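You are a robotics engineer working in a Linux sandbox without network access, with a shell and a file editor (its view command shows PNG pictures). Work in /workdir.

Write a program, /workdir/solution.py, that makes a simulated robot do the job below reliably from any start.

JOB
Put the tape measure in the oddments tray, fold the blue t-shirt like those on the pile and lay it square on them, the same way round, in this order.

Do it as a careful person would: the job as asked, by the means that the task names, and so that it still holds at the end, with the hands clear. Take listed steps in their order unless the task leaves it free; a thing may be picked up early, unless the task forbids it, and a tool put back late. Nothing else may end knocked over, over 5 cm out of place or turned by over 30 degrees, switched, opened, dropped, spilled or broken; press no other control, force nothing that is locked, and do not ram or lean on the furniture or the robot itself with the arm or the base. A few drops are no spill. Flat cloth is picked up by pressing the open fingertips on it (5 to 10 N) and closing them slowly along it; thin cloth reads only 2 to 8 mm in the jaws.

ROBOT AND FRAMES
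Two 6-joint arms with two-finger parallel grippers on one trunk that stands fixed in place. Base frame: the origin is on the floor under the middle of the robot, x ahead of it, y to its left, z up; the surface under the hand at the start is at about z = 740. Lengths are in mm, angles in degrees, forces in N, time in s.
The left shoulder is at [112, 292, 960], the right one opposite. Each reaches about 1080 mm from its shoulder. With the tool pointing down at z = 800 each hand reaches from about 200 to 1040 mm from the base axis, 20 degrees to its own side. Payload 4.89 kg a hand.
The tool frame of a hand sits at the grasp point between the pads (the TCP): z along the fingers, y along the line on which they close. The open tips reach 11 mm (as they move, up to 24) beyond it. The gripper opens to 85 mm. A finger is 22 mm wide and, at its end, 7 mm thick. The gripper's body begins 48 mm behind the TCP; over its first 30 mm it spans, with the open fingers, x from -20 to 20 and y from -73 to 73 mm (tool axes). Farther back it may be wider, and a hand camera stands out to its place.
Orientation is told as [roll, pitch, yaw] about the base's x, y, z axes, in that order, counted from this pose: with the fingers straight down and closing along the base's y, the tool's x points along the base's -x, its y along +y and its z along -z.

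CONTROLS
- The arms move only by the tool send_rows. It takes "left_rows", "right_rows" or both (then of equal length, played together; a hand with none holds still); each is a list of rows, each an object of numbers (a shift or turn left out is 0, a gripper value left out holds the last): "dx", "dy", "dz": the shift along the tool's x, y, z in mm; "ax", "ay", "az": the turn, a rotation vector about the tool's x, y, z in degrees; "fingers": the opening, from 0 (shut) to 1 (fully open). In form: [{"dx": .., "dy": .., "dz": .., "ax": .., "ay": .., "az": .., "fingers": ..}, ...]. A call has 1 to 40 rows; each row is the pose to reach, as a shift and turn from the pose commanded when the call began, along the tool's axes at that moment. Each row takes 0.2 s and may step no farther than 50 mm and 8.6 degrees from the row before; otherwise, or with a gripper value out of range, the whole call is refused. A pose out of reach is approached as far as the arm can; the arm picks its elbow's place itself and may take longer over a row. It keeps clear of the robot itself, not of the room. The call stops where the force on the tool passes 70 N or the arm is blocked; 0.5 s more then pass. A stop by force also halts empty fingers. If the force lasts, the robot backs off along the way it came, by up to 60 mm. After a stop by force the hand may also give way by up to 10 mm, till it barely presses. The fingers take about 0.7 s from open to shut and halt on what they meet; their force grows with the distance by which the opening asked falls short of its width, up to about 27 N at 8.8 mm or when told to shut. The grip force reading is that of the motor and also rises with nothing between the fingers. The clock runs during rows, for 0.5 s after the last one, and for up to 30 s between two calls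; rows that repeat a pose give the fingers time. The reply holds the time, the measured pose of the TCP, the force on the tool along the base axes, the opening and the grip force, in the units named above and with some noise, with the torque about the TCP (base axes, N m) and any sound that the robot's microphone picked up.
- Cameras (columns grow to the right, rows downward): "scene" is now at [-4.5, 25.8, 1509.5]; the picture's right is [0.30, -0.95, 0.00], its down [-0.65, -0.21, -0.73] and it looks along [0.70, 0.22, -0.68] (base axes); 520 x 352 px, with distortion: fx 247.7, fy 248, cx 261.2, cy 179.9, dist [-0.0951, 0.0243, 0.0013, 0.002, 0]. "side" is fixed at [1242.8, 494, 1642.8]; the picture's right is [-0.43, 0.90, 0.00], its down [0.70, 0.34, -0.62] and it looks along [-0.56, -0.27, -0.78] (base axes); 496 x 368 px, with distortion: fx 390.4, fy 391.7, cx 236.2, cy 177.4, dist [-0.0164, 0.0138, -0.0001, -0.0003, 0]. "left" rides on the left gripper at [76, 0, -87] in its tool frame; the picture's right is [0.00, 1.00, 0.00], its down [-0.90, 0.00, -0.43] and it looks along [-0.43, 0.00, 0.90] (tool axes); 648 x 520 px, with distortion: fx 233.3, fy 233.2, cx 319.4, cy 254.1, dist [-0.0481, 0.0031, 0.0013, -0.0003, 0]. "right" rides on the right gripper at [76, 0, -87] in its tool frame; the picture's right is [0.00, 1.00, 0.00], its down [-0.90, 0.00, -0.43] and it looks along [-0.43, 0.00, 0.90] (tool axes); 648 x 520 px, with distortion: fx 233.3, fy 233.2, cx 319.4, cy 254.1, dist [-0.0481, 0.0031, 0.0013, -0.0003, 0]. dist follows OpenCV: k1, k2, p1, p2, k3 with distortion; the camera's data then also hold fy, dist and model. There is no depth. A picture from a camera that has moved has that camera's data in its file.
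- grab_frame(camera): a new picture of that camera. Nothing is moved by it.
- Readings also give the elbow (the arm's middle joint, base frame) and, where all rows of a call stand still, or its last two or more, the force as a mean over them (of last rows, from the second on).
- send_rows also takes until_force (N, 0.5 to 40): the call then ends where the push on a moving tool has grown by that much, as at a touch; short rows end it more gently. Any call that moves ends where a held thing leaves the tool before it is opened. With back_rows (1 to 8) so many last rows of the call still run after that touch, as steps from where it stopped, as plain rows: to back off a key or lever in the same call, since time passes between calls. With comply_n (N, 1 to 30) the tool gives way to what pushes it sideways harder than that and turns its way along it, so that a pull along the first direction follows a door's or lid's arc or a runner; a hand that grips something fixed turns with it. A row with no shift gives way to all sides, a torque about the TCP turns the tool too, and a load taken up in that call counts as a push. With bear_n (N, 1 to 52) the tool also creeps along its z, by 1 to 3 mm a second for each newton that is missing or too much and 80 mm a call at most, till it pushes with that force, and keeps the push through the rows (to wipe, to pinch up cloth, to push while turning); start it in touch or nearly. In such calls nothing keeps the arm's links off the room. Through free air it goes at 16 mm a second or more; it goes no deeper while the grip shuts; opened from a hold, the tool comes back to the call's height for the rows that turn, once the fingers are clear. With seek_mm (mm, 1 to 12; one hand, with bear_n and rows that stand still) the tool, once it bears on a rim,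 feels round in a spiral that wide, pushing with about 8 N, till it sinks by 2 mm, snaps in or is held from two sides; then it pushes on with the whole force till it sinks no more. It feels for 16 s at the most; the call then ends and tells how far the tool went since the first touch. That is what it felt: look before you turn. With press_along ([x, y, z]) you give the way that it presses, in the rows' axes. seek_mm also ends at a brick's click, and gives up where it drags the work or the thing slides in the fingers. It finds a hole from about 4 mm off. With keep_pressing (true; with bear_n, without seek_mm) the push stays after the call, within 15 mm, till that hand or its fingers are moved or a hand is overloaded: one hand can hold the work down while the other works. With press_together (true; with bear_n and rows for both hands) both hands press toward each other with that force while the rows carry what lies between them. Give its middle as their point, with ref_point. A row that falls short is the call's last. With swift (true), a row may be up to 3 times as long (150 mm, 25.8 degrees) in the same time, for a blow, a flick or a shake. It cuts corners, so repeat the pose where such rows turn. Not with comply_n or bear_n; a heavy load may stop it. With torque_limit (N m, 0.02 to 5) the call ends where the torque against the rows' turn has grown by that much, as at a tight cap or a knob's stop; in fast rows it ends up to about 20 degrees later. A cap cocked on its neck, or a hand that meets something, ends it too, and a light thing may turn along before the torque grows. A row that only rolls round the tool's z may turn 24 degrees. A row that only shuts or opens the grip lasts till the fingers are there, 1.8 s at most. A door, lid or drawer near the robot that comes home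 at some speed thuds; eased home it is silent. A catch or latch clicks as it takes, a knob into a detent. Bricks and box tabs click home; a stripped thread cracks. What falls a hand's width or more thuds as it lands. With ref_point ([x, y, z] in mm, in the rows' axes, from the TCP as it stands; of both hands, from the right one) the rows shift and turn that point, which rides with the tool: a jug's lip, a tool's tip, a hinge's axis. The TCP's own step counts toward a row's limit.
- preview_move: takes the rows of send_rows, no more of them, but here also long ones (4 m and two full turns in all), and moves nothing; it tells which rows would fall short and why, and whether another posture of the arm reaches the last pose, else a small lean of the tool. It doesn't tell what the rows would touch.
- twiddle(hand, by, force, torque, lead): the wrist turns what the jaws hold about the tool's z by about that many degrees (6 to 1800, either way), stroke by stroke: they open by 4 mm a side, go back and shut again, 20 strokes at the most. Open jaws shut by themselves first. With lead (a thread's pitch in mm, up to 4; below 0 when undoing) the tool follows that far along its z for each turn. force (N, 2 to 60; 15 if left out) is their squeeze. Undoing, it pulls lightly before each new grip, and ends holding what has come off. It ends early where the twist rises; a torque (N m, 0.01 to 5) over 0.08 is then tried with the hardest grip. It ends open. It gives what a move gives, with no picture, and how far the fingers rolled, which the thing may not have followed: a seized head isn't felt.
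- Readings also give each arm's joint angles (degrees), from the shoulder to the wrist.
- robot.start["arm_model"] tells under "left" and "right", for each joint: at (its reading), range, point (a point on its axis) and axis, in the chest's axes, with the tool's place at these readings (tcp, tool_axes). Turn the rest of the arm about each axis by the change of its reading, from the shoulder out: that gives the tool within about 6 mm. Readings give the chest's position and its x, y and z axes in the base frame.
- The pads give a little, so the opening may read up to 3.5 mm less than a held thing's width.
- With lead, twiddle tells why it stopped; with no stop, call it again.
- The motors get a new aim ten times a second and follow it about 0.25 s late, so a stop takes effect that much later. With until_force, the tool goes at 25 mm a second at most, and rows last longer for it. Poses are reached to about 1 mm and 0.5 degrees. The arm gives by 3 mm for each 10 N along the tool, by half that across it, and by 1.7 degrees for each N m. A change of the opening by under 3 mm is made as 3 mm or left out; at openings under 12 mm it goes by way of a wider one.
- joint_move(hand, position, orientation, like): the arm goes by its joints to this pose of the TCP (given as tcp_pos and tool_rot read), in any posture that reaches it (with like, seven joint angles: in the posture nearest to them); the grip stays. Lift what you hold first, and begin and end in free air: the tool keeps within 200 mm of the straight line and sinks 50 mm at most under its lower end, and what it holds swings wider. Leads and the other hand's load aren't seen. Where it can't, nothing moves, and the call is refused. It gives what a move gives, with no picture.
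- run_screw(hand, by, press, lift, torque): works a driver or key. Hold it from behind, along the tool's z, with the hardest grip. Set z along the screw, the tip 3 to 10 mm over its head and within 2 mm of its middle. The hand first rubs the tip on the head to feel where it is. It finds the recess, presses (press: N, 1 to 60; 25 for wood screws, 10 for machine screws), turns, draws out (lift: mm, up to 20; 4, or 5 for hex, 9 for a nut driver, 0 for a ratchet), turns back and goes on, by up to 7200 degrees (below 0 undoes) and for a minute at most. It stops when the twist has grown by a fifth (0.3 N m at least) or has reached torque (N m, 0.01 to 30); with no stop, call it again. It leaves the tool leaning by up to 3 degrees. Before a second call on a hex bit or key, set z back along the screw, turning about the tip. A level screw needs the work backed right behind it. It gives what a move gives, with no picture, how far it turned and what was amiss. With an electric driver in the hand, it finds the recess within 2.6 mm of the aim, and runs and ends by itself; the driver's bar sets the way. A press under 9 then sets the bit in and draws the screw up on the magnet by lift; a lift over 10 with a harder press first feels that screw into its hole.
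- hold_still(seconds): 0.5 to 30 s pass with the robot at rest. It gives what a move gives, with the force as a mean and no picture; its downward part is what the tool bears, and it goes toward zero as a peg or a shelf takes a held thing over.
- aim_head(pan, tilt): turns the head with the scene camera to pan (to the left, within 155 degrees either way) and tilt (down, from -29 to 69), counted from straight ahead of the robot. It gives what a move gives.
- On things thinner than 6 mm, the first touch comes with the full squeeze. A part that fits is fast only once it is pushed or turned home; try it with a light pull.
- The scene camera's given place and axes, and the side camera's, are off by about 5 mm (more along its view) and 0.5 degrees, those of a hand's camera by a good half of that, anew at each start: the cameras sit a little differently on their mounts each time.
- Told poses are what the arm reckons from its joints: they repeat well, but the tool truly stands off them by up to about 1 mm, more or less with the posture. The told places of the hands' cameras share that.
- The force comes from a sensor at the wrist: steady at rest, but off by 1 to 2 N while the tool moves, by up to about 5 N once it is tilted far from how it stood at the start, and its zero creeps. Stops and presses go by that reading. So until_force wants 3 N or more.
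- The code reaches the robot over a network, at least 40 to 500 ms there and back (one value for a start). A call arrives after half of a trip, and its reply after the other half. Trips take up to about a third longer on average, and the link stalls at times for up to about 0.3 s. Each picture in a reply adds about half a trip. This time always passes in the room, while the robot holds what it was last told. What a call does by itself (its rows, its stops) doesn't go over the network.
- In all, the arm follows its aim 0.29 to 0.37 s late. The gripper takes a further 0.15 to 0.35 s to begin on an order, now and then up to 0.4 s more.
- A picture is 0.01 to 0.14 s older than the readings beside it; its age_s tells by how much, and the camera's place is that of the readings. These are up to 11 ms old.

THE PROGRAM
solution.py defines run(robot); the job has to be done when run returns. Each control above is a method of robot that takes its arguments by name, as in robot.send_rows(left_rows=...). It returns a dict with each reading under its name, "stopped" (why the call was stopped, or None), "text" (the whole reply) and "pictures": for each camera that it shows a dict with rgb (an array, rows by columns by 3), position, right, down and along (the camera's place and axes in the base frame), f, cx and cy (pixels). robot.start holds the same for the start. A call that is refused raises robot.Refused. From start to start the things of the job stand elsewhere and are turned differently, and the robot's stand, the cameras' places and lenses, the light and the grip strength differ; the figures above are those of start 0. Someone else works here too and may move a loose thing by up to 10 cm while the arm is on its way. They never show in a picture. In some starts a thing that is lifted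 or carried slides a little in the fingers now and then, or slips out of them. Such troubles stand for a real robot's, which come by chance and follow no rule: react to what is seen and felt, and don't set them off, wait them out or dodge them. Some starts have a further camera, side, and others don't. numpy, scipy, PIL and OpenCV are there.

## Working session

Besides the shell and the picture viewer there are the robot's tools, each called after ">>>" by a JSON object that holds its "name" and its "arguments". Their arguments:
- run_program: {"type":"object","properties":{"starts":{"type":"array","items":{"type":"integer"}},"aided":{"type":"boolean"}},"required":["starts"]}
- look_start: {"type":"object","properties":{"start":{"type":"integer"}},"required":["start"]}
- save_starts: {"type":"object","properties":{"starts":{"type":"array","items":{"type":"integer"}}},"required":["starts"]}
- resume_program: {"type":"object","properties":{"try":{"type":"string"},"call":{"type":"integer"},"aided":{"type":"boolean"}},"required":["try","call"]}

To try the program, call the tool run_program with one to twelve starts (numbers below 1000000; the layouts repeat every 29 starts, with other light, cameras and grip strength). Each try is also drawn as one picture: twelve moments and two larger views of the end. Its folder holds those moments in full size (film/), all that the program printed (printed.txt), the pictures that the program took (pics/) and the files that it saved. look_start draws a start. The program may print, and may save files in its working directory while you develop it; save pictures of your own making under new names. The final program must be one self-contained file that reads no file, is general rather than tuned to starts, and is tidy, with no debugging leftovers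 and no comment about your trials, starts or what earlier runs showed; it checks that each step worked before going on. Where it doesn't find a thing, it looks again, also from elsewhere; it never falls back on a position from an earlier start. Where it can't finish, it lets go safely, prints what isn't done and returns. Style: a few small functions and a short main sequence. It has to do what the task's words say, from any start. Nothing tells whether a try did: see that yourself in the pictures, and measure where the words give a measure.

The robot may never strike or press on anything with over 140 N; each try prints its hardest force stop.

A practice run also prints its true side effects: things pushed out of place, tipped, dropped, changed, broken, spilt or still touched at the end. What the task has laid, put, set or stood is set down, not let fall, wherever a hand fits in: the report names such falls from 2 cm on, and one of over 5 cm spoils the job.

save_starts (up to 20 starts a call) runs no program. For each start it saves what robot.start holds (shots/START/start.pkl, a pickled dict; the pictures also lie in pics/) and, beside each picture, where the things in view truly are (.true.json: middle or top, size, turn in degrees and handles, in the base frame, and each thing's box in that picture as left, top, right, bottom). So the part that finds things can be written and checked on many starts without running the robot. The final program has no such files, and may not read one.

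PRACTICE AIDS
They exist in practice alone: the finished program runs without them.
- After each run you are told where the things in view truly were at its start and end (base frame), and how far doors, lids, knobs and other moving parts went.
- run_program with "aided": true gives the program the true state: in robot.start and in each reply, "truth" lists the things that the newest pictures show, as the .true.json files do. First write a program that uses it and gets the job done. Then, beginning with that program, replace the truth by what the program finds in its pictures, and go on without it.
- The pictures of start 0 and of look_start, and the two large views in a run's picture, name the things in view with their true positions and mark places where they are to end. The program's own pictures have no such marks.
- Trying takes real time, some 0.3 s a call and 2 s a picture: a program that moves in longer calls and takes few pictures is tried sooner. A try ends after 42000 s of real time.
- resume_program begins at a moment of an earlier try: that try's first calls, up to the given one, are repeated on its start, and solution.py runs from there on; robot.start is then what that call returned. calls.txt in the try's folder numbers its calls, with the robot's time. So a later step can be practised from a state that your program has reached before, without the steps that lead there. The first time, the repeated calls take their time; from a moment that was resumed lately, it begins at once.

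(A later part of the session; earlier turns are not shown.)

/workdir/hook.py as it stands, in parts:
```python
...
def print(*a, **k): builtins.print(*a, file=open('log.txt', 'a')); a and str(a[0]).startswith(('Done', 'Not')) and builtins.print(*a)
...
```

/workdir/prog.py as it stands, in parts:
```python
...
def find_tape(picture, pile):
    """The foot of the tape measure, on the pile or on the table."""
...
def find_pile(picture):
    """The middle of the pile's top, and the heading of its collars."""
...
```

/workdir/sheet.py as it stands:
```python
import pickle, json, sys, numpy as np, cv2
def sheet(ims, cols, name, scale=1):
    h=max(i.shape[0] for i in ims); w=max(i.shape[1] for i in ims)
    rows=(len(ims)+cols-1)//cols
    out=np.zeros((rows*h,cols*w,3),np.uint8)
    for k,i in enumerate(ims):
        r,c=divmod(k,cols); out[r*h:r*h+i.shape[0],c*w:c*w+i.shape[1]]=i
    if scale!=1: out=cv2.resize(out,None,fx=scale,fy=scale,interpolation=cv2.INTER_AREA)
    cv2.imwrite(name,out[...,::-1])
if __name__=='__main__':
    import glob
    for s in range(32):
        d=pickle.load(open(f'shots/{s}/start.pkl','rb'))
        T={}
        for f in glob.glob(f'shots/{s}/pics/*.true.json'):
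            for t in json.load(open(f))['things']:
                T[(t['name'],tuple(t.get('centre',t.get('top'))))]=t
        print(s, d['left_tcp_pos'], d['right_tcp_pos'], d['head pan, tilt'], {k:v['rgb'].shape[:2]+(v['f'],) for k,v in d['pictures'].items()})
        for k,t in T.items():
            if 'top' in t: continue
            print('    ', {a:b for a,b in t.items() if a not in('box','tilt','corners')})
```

View /workdir/runs/026_start3038/film.png

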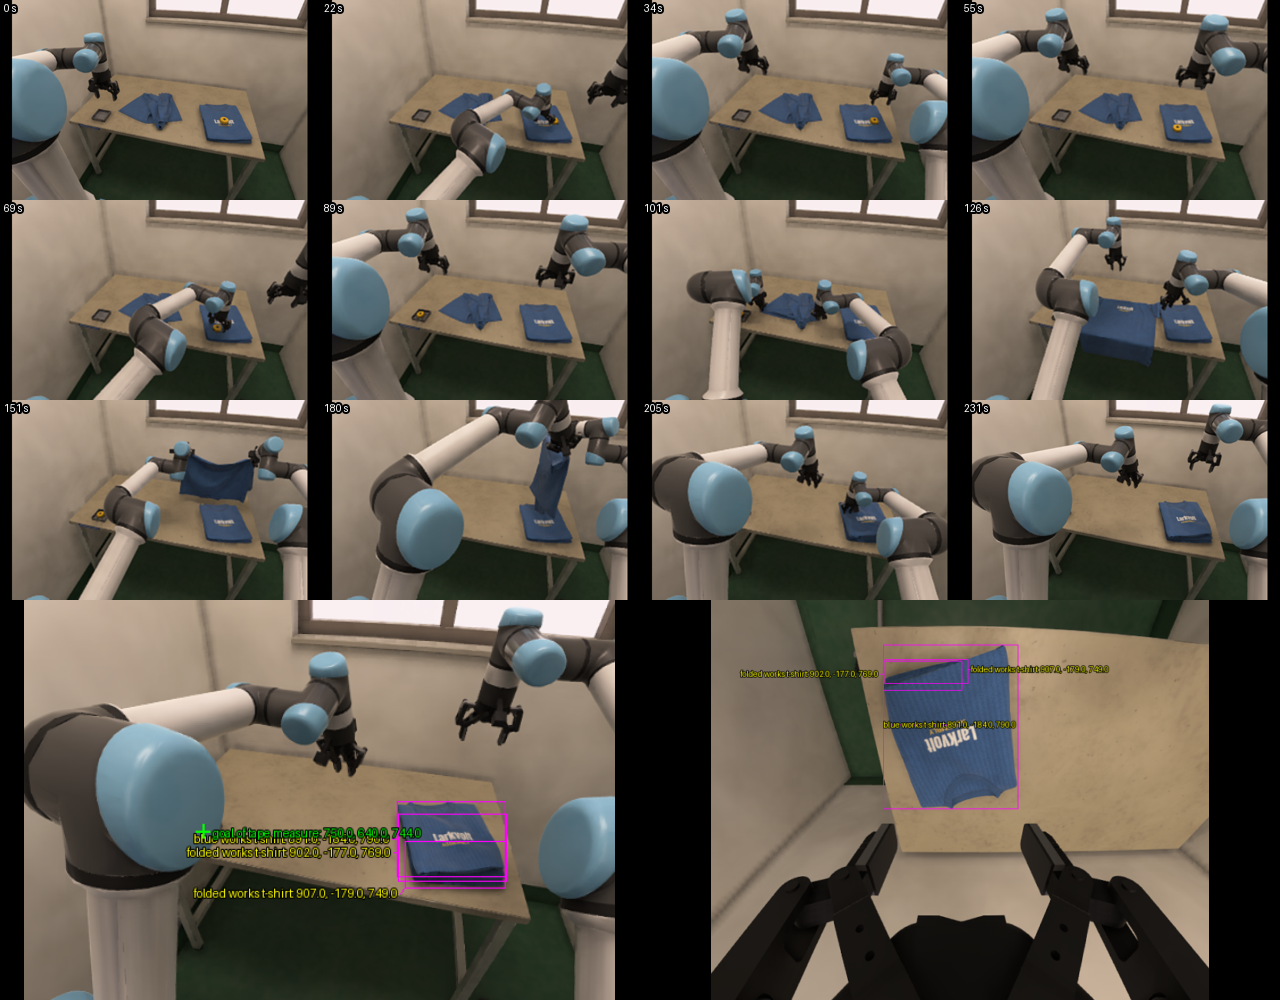

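View /workdir/runs/026_start3046/film.png

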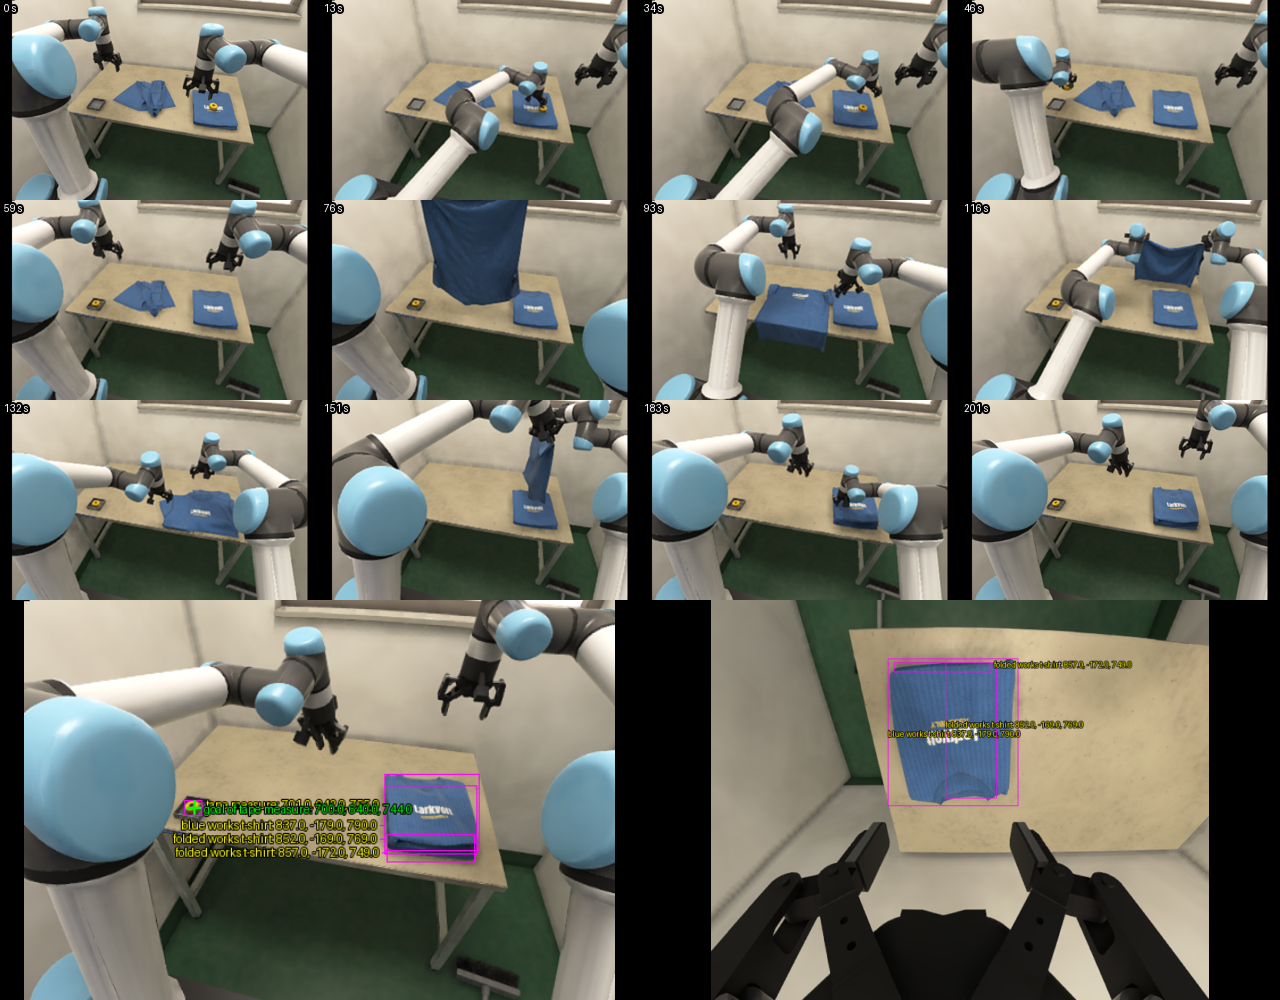

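```bash
cd /workdir && head -32 runs/026_start3046/calls.txt | cut -c1-200; ls runs/026_start3046/pics runs/026_start3038/pics runs/026_start3046/film; cat close.py
```

```text
1 2.1 s send_rows
2 2.4 s grab_frame
3 2.9 s grab_frame
4 5.9 s send_rows
5 10.3 s send_rows
6 10.7 s grab_frame
7 12.9 s send_rows
8 15.2 s send_rows
9 17.2 s send_rows
10 19.3 s send_rows
11 21.3 s send_rows
12 25.7 s send_rows
13 26.0 s grab_frame
14 26.4 s grab_frame
15 29.3 s send_rows
16 34.0 s send_rows
17 34.3 s grab_frame
18 36.5 s send_rows
19 38.7 s send_rows
20 41.2 s send_rows
21 46.4 s send_rows
22 46.8 s grab_frame
23 49.2 s send_rows
24 52.0 s send_rows
25 53.5 s send_rows
26 55.5 s send_rows
27 58.5 s send_rows
28 58.8 s grab_frame
29 59.3 s grab_frame
30 63.0 s send_rows
31 63.3 s grab_frame
32 63.8 s grab_frame
runs/026_start3038/pics:
000_left.json
000_left.png
000_right.json
000_right.png
000_scene.json
000_scene.png
000_side.json
000_side.png
002_left.json
002_left.png
003_right.json
003_right.png
007_left.json
007_left.png
017_left.json
017_left.png
018_right.json
018_right.png
020_right.json
020_right.png
034_left.json
034_left.png
035_right.json
035_right.png
039_left.json
039_left.png
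046_left.json
046_left.png
054_left.json
054_left.png
055_right.json
055_right.png
058_left.json
058_left.png
059_right.json
059_right.png
073_left.json
073_left.png
087_left.json
087_left.png
088_right.json
088_right.png
115_right.json
115_right.png

runs/026_start3046/film:
00_0s.png
01_13s.png
02_34s.png
03_46s.png
04_59s.png
05_76s.png
06_93s.png
07_116s.png
08_132s.png
09_151s.png
10_183s.png
11_201s.png

runs/026_start3046/pics:
000_left.json
000_left.png
000_right.json
000_right.png
000_scene.json
000_scene.png
000_side.json
000_side.png
002_left.json
002_left.png
003_right.json
003_right.png
007_left.json
007_left.png
017_left.json
017_left.png
018_right.json
018_right.png
022_left.json
022_left.png
029_left.json
029_left.png
037_left.json
037_left.png
038_right.json
038_right.png
040_left.json
040_left.png
041_right.json
041_right.png
056_left.json
056_left.png
071_left.json
071_left.png
072_right.json
072_right.png
102_right.json
102_right.png
import sys,glob,json,numpy as np,cv2
from PIL import Image
from prog import *
from sheet import sheet
def load(f):
    p={k:np.array(v) if isinstance(v,list) else v for k,v in json.load(open(f[:-3]+'json')).items()}; p['rgb']=np.array(Image.open(f).convert('RGB')); return p
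MM=.75; U,L=np.meshgrid(np.arange(215,-215,-MM),np.arange(180,-180,-MM),indexing='ij')
def view(p,b,z):
    P=b.middle*[1,1,0]+U[...,None]*heading(b.turn)+L[...,None]*heading(b.turn+90)+[0,0,z]
    return cv2.remap(p['rgb'],*project(p,P),cv2.INTER_CUBIC)
ims=[];obl=[]
for s in sys.argv[2:]:
    d=f'runs/{sys.argv[1]}_start{s}'; fs=sorted(glob.glob(d+'/pics/*_right.png')); b=next(x for x in (find_pile(load(f)) for f in fs[1:]) if x)
    raw=view(load(fs[-1]),b,792); c=np.median(raw[150:400,120:360,2]); im=(np.clip(raw/c*.72,0,1)**1.5*255).astype(np.uint8)
    for l in (-143,143): x=int((180-l)/MM); cv2.line(im,(x,0),(x,30),(255,0,0),1); cv2.line(im,(x,545),(x,575),(255,0,0),1)
    for u in (-186,186): y=int((215-u)/MM); cv2.line(im,(0,y),(30,y),(255,0,0),1); cv2.line(im,(450,y),(480,y),(255,0,0),1)
    cv2.putText(im,s,(60,18),0,.6,(255,0,0),2); ims.append(im)
    f=Image.open(sorted(glob.glob(d+'/film/*.png'))[-1]).convert('RGB'); p0=load(d+'/pics/000_scene.png'); print(s,f.size,p0['rgb'].shape)
    a=np.array(f); h,w=a.shape[:2]; m=opened(blueness(a.astype(np.float32))>.15,12); m[:int(h*.4)]=0; m[:,:w//2]=0
    lab,n=ndi.label(m); sz=ndi.sum(m,lab,range(1,n+1)); ys,xs=np.nonzero(lab==sz.argmax()+1); cy,cx=int(ys.mean()),int(xs.mean()); r=int(w*.11)
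    obl.append(cv2.resize(a[max(0,cy-r):cy+r,cx-r:cx+r],(480,480),interpolation=cv2.INTER_CUBIC))
sheet(ims+obl,len(ims),'v/t.png',1.0)
```

```bash
cd /workdir && python3 - <<'E'
import json,glob,numpy as np,cv2
from PIL import Image
from prog import *
from sheet import sheet
def load(f):
    p={k:np.array(v) if isinstance(v,list) else v for k,v in json.load(open(f[:-3]+'json')).items()}; p['rgb']=np.array(Image.open(f).convert('RGB')); return p
ims=[]
for s,fr in ((3038,('00_0s','01_22s','02_34s')),(3046,('00_0s','01_13s','02_34s'))):
    d=f'runs/026_start{s}'; pile=find_pile(load(d+'/pics/003_right.png'))
    for n in ('003_right','007_left','018_right'):
        print(s,n,find_tape(load(f'{d}/pics/{n}.png'),pile))
    for n in fr:
        a=np.array(Image.open(f'{d}/film/{n}.png').convert('RGB')); h,w=a.shape[:2]
        c=cv2.resize(a[int(h*.35):int(h*.8),int(w*.55):int(w*.88)],(420,390),interpolation=cv2.INTER_CUBIC)
        cv2.putText(c,f'{s} {n}',(5,20),0,.6,(255,0,0),2); ims.append(c)
sheet(ims,3,'v/u.png',1.0)
E
python3 close.py 026 3035 3038 3044
```

```text
3038 003_right [ 860.99348534 -179.53420195  779.        ]
3038 007_left [ 862.38485804 -178.62460568  779.        ]
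3038 018_right [ 873.66169154 -244.3814262   779.        ]
3046 003_right [ 810.22423146 -174.64737794  779.        ]
3046 007_left [ 811.56687898 -172.66242038  779.        ]
3046 018_right [ 809.84615385 -237.63736264  779.        ]
3035 (640, 400) (352, 520, 3)
3038 (640, 400) (352, 520, 3)
3044 (640, 400) (352, 520, 3)
```

View /workdir/v/u.png

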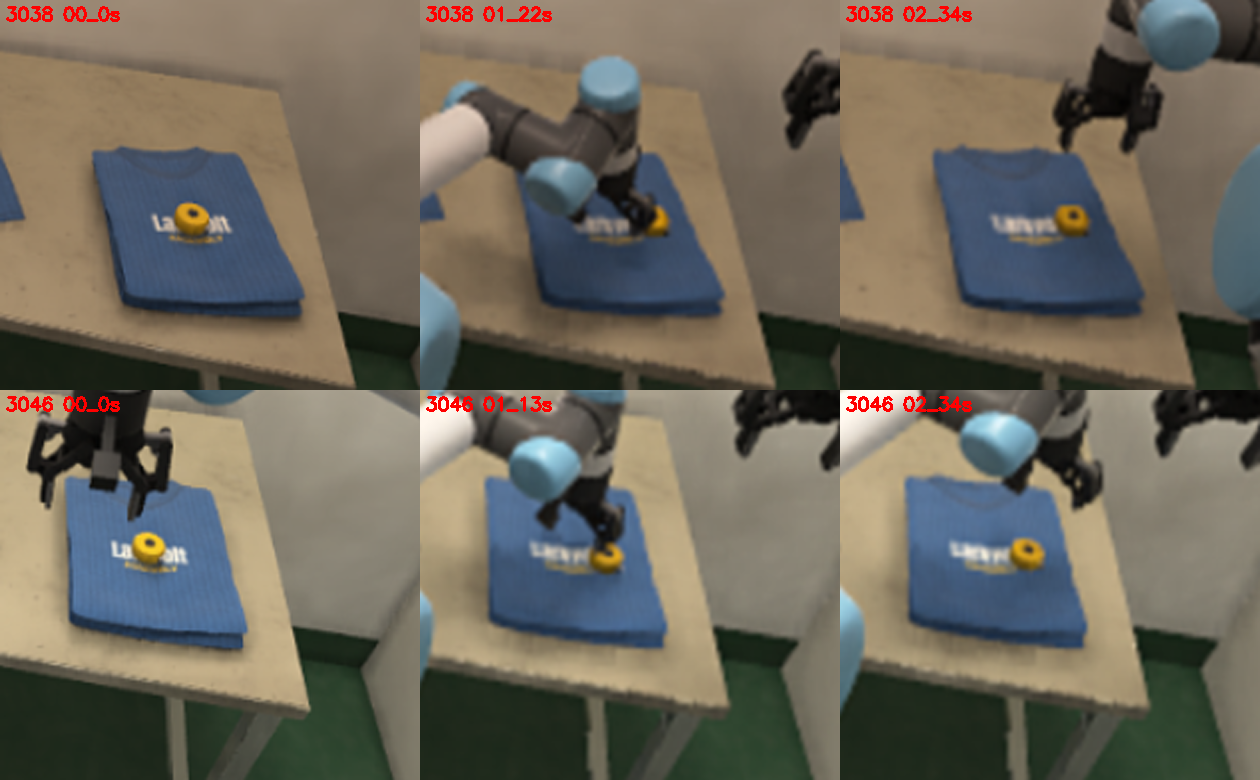

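View /workdir/v/t.png

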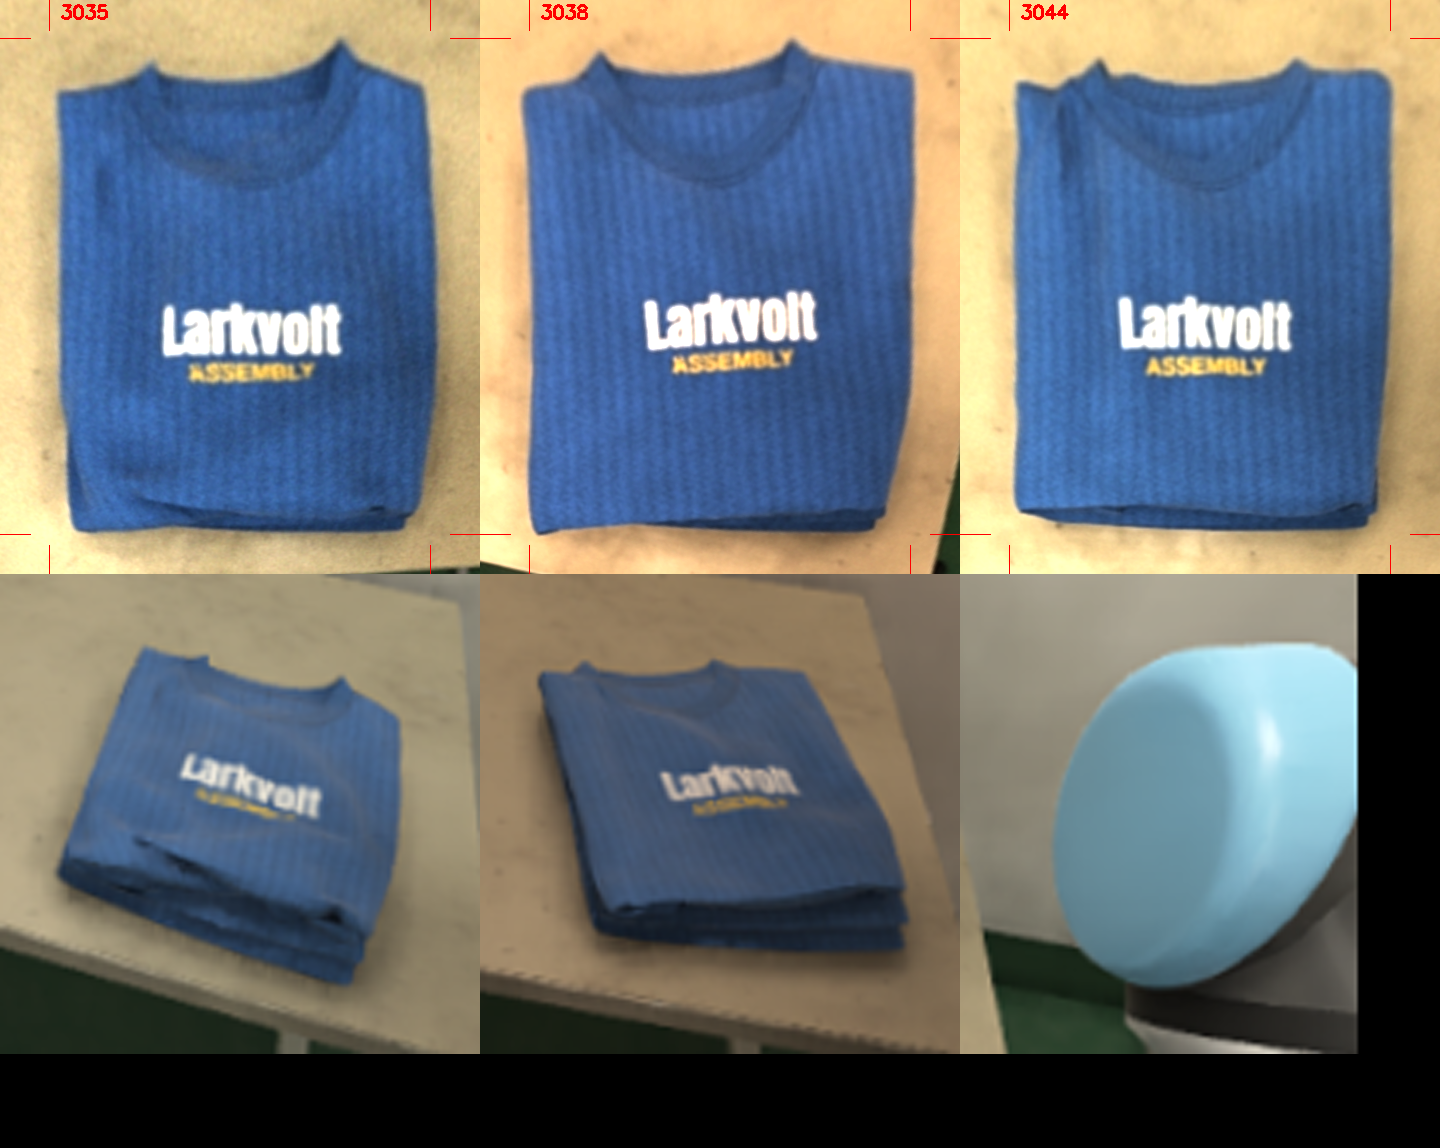

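```bash
cd /workdir && ls -d runs/*3005*; head -24 runs/023_start3005/calls.txt; ls runs/023_start3005/film; cmp solution.py runs/026_start3046/solution.py && echo final-is-tested
```

```text
runs/023_start3005
runs/024_start3005
1 2.2 s send_rows
2 2.4 s grab_frame
3 2.6 s grab_frame
4 5.4 s send_rows
5 9.3 s send_rows
6 9.4 s grab_frame
7 11.3 s send_rows
8 13.4 s send_rows
9 15.5 s send_rows
10 18.2 s send_rows
11 19.9 s send_rows
12 22.9 s send_rows
13 23.0 s grab_frame
14 23.2 s grab_frame
15 26.2 s send_rows
16 29.6 s send_rows
17 29.7 s grab_frame
18 31.5 s send_rows
19 35.2 s send_rows
20 37.3 s send_rows
21 41.2 s send_rows
22 41.3 s grab_frame
23 43.5 s send_rows
24 46.0 s send_rows
00_0s.png
01_5s.png
02_11s.png
03_23s.png
04_30s.png
05_35s.png
06_41s.png
07_47s.png
08_55s.png
09_69s.png
10_76s.png
11_81s.png
final-is-tested
```

View /workdir/runs/023_start3005/film.png

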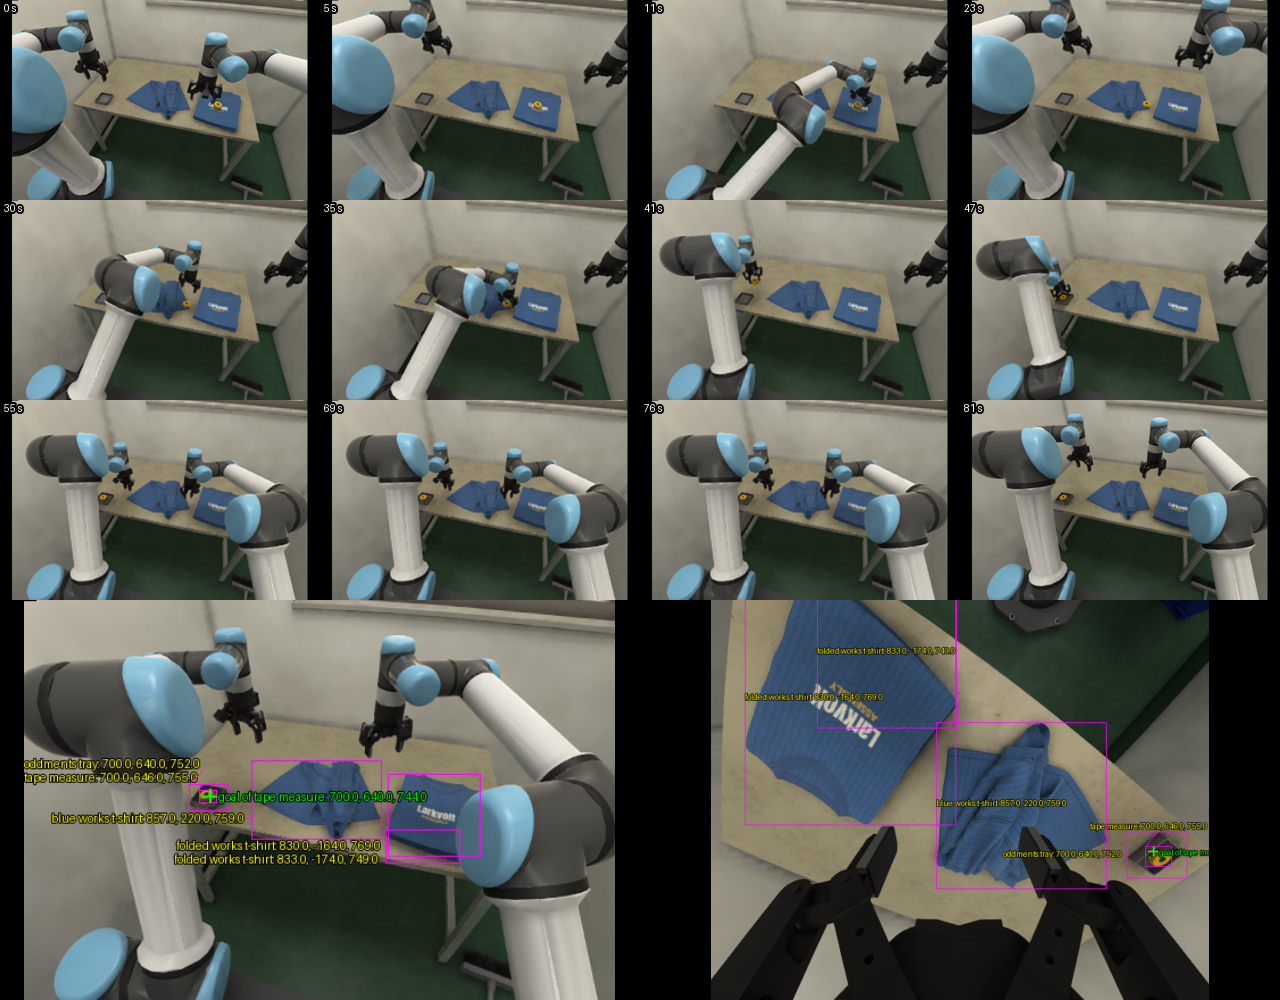

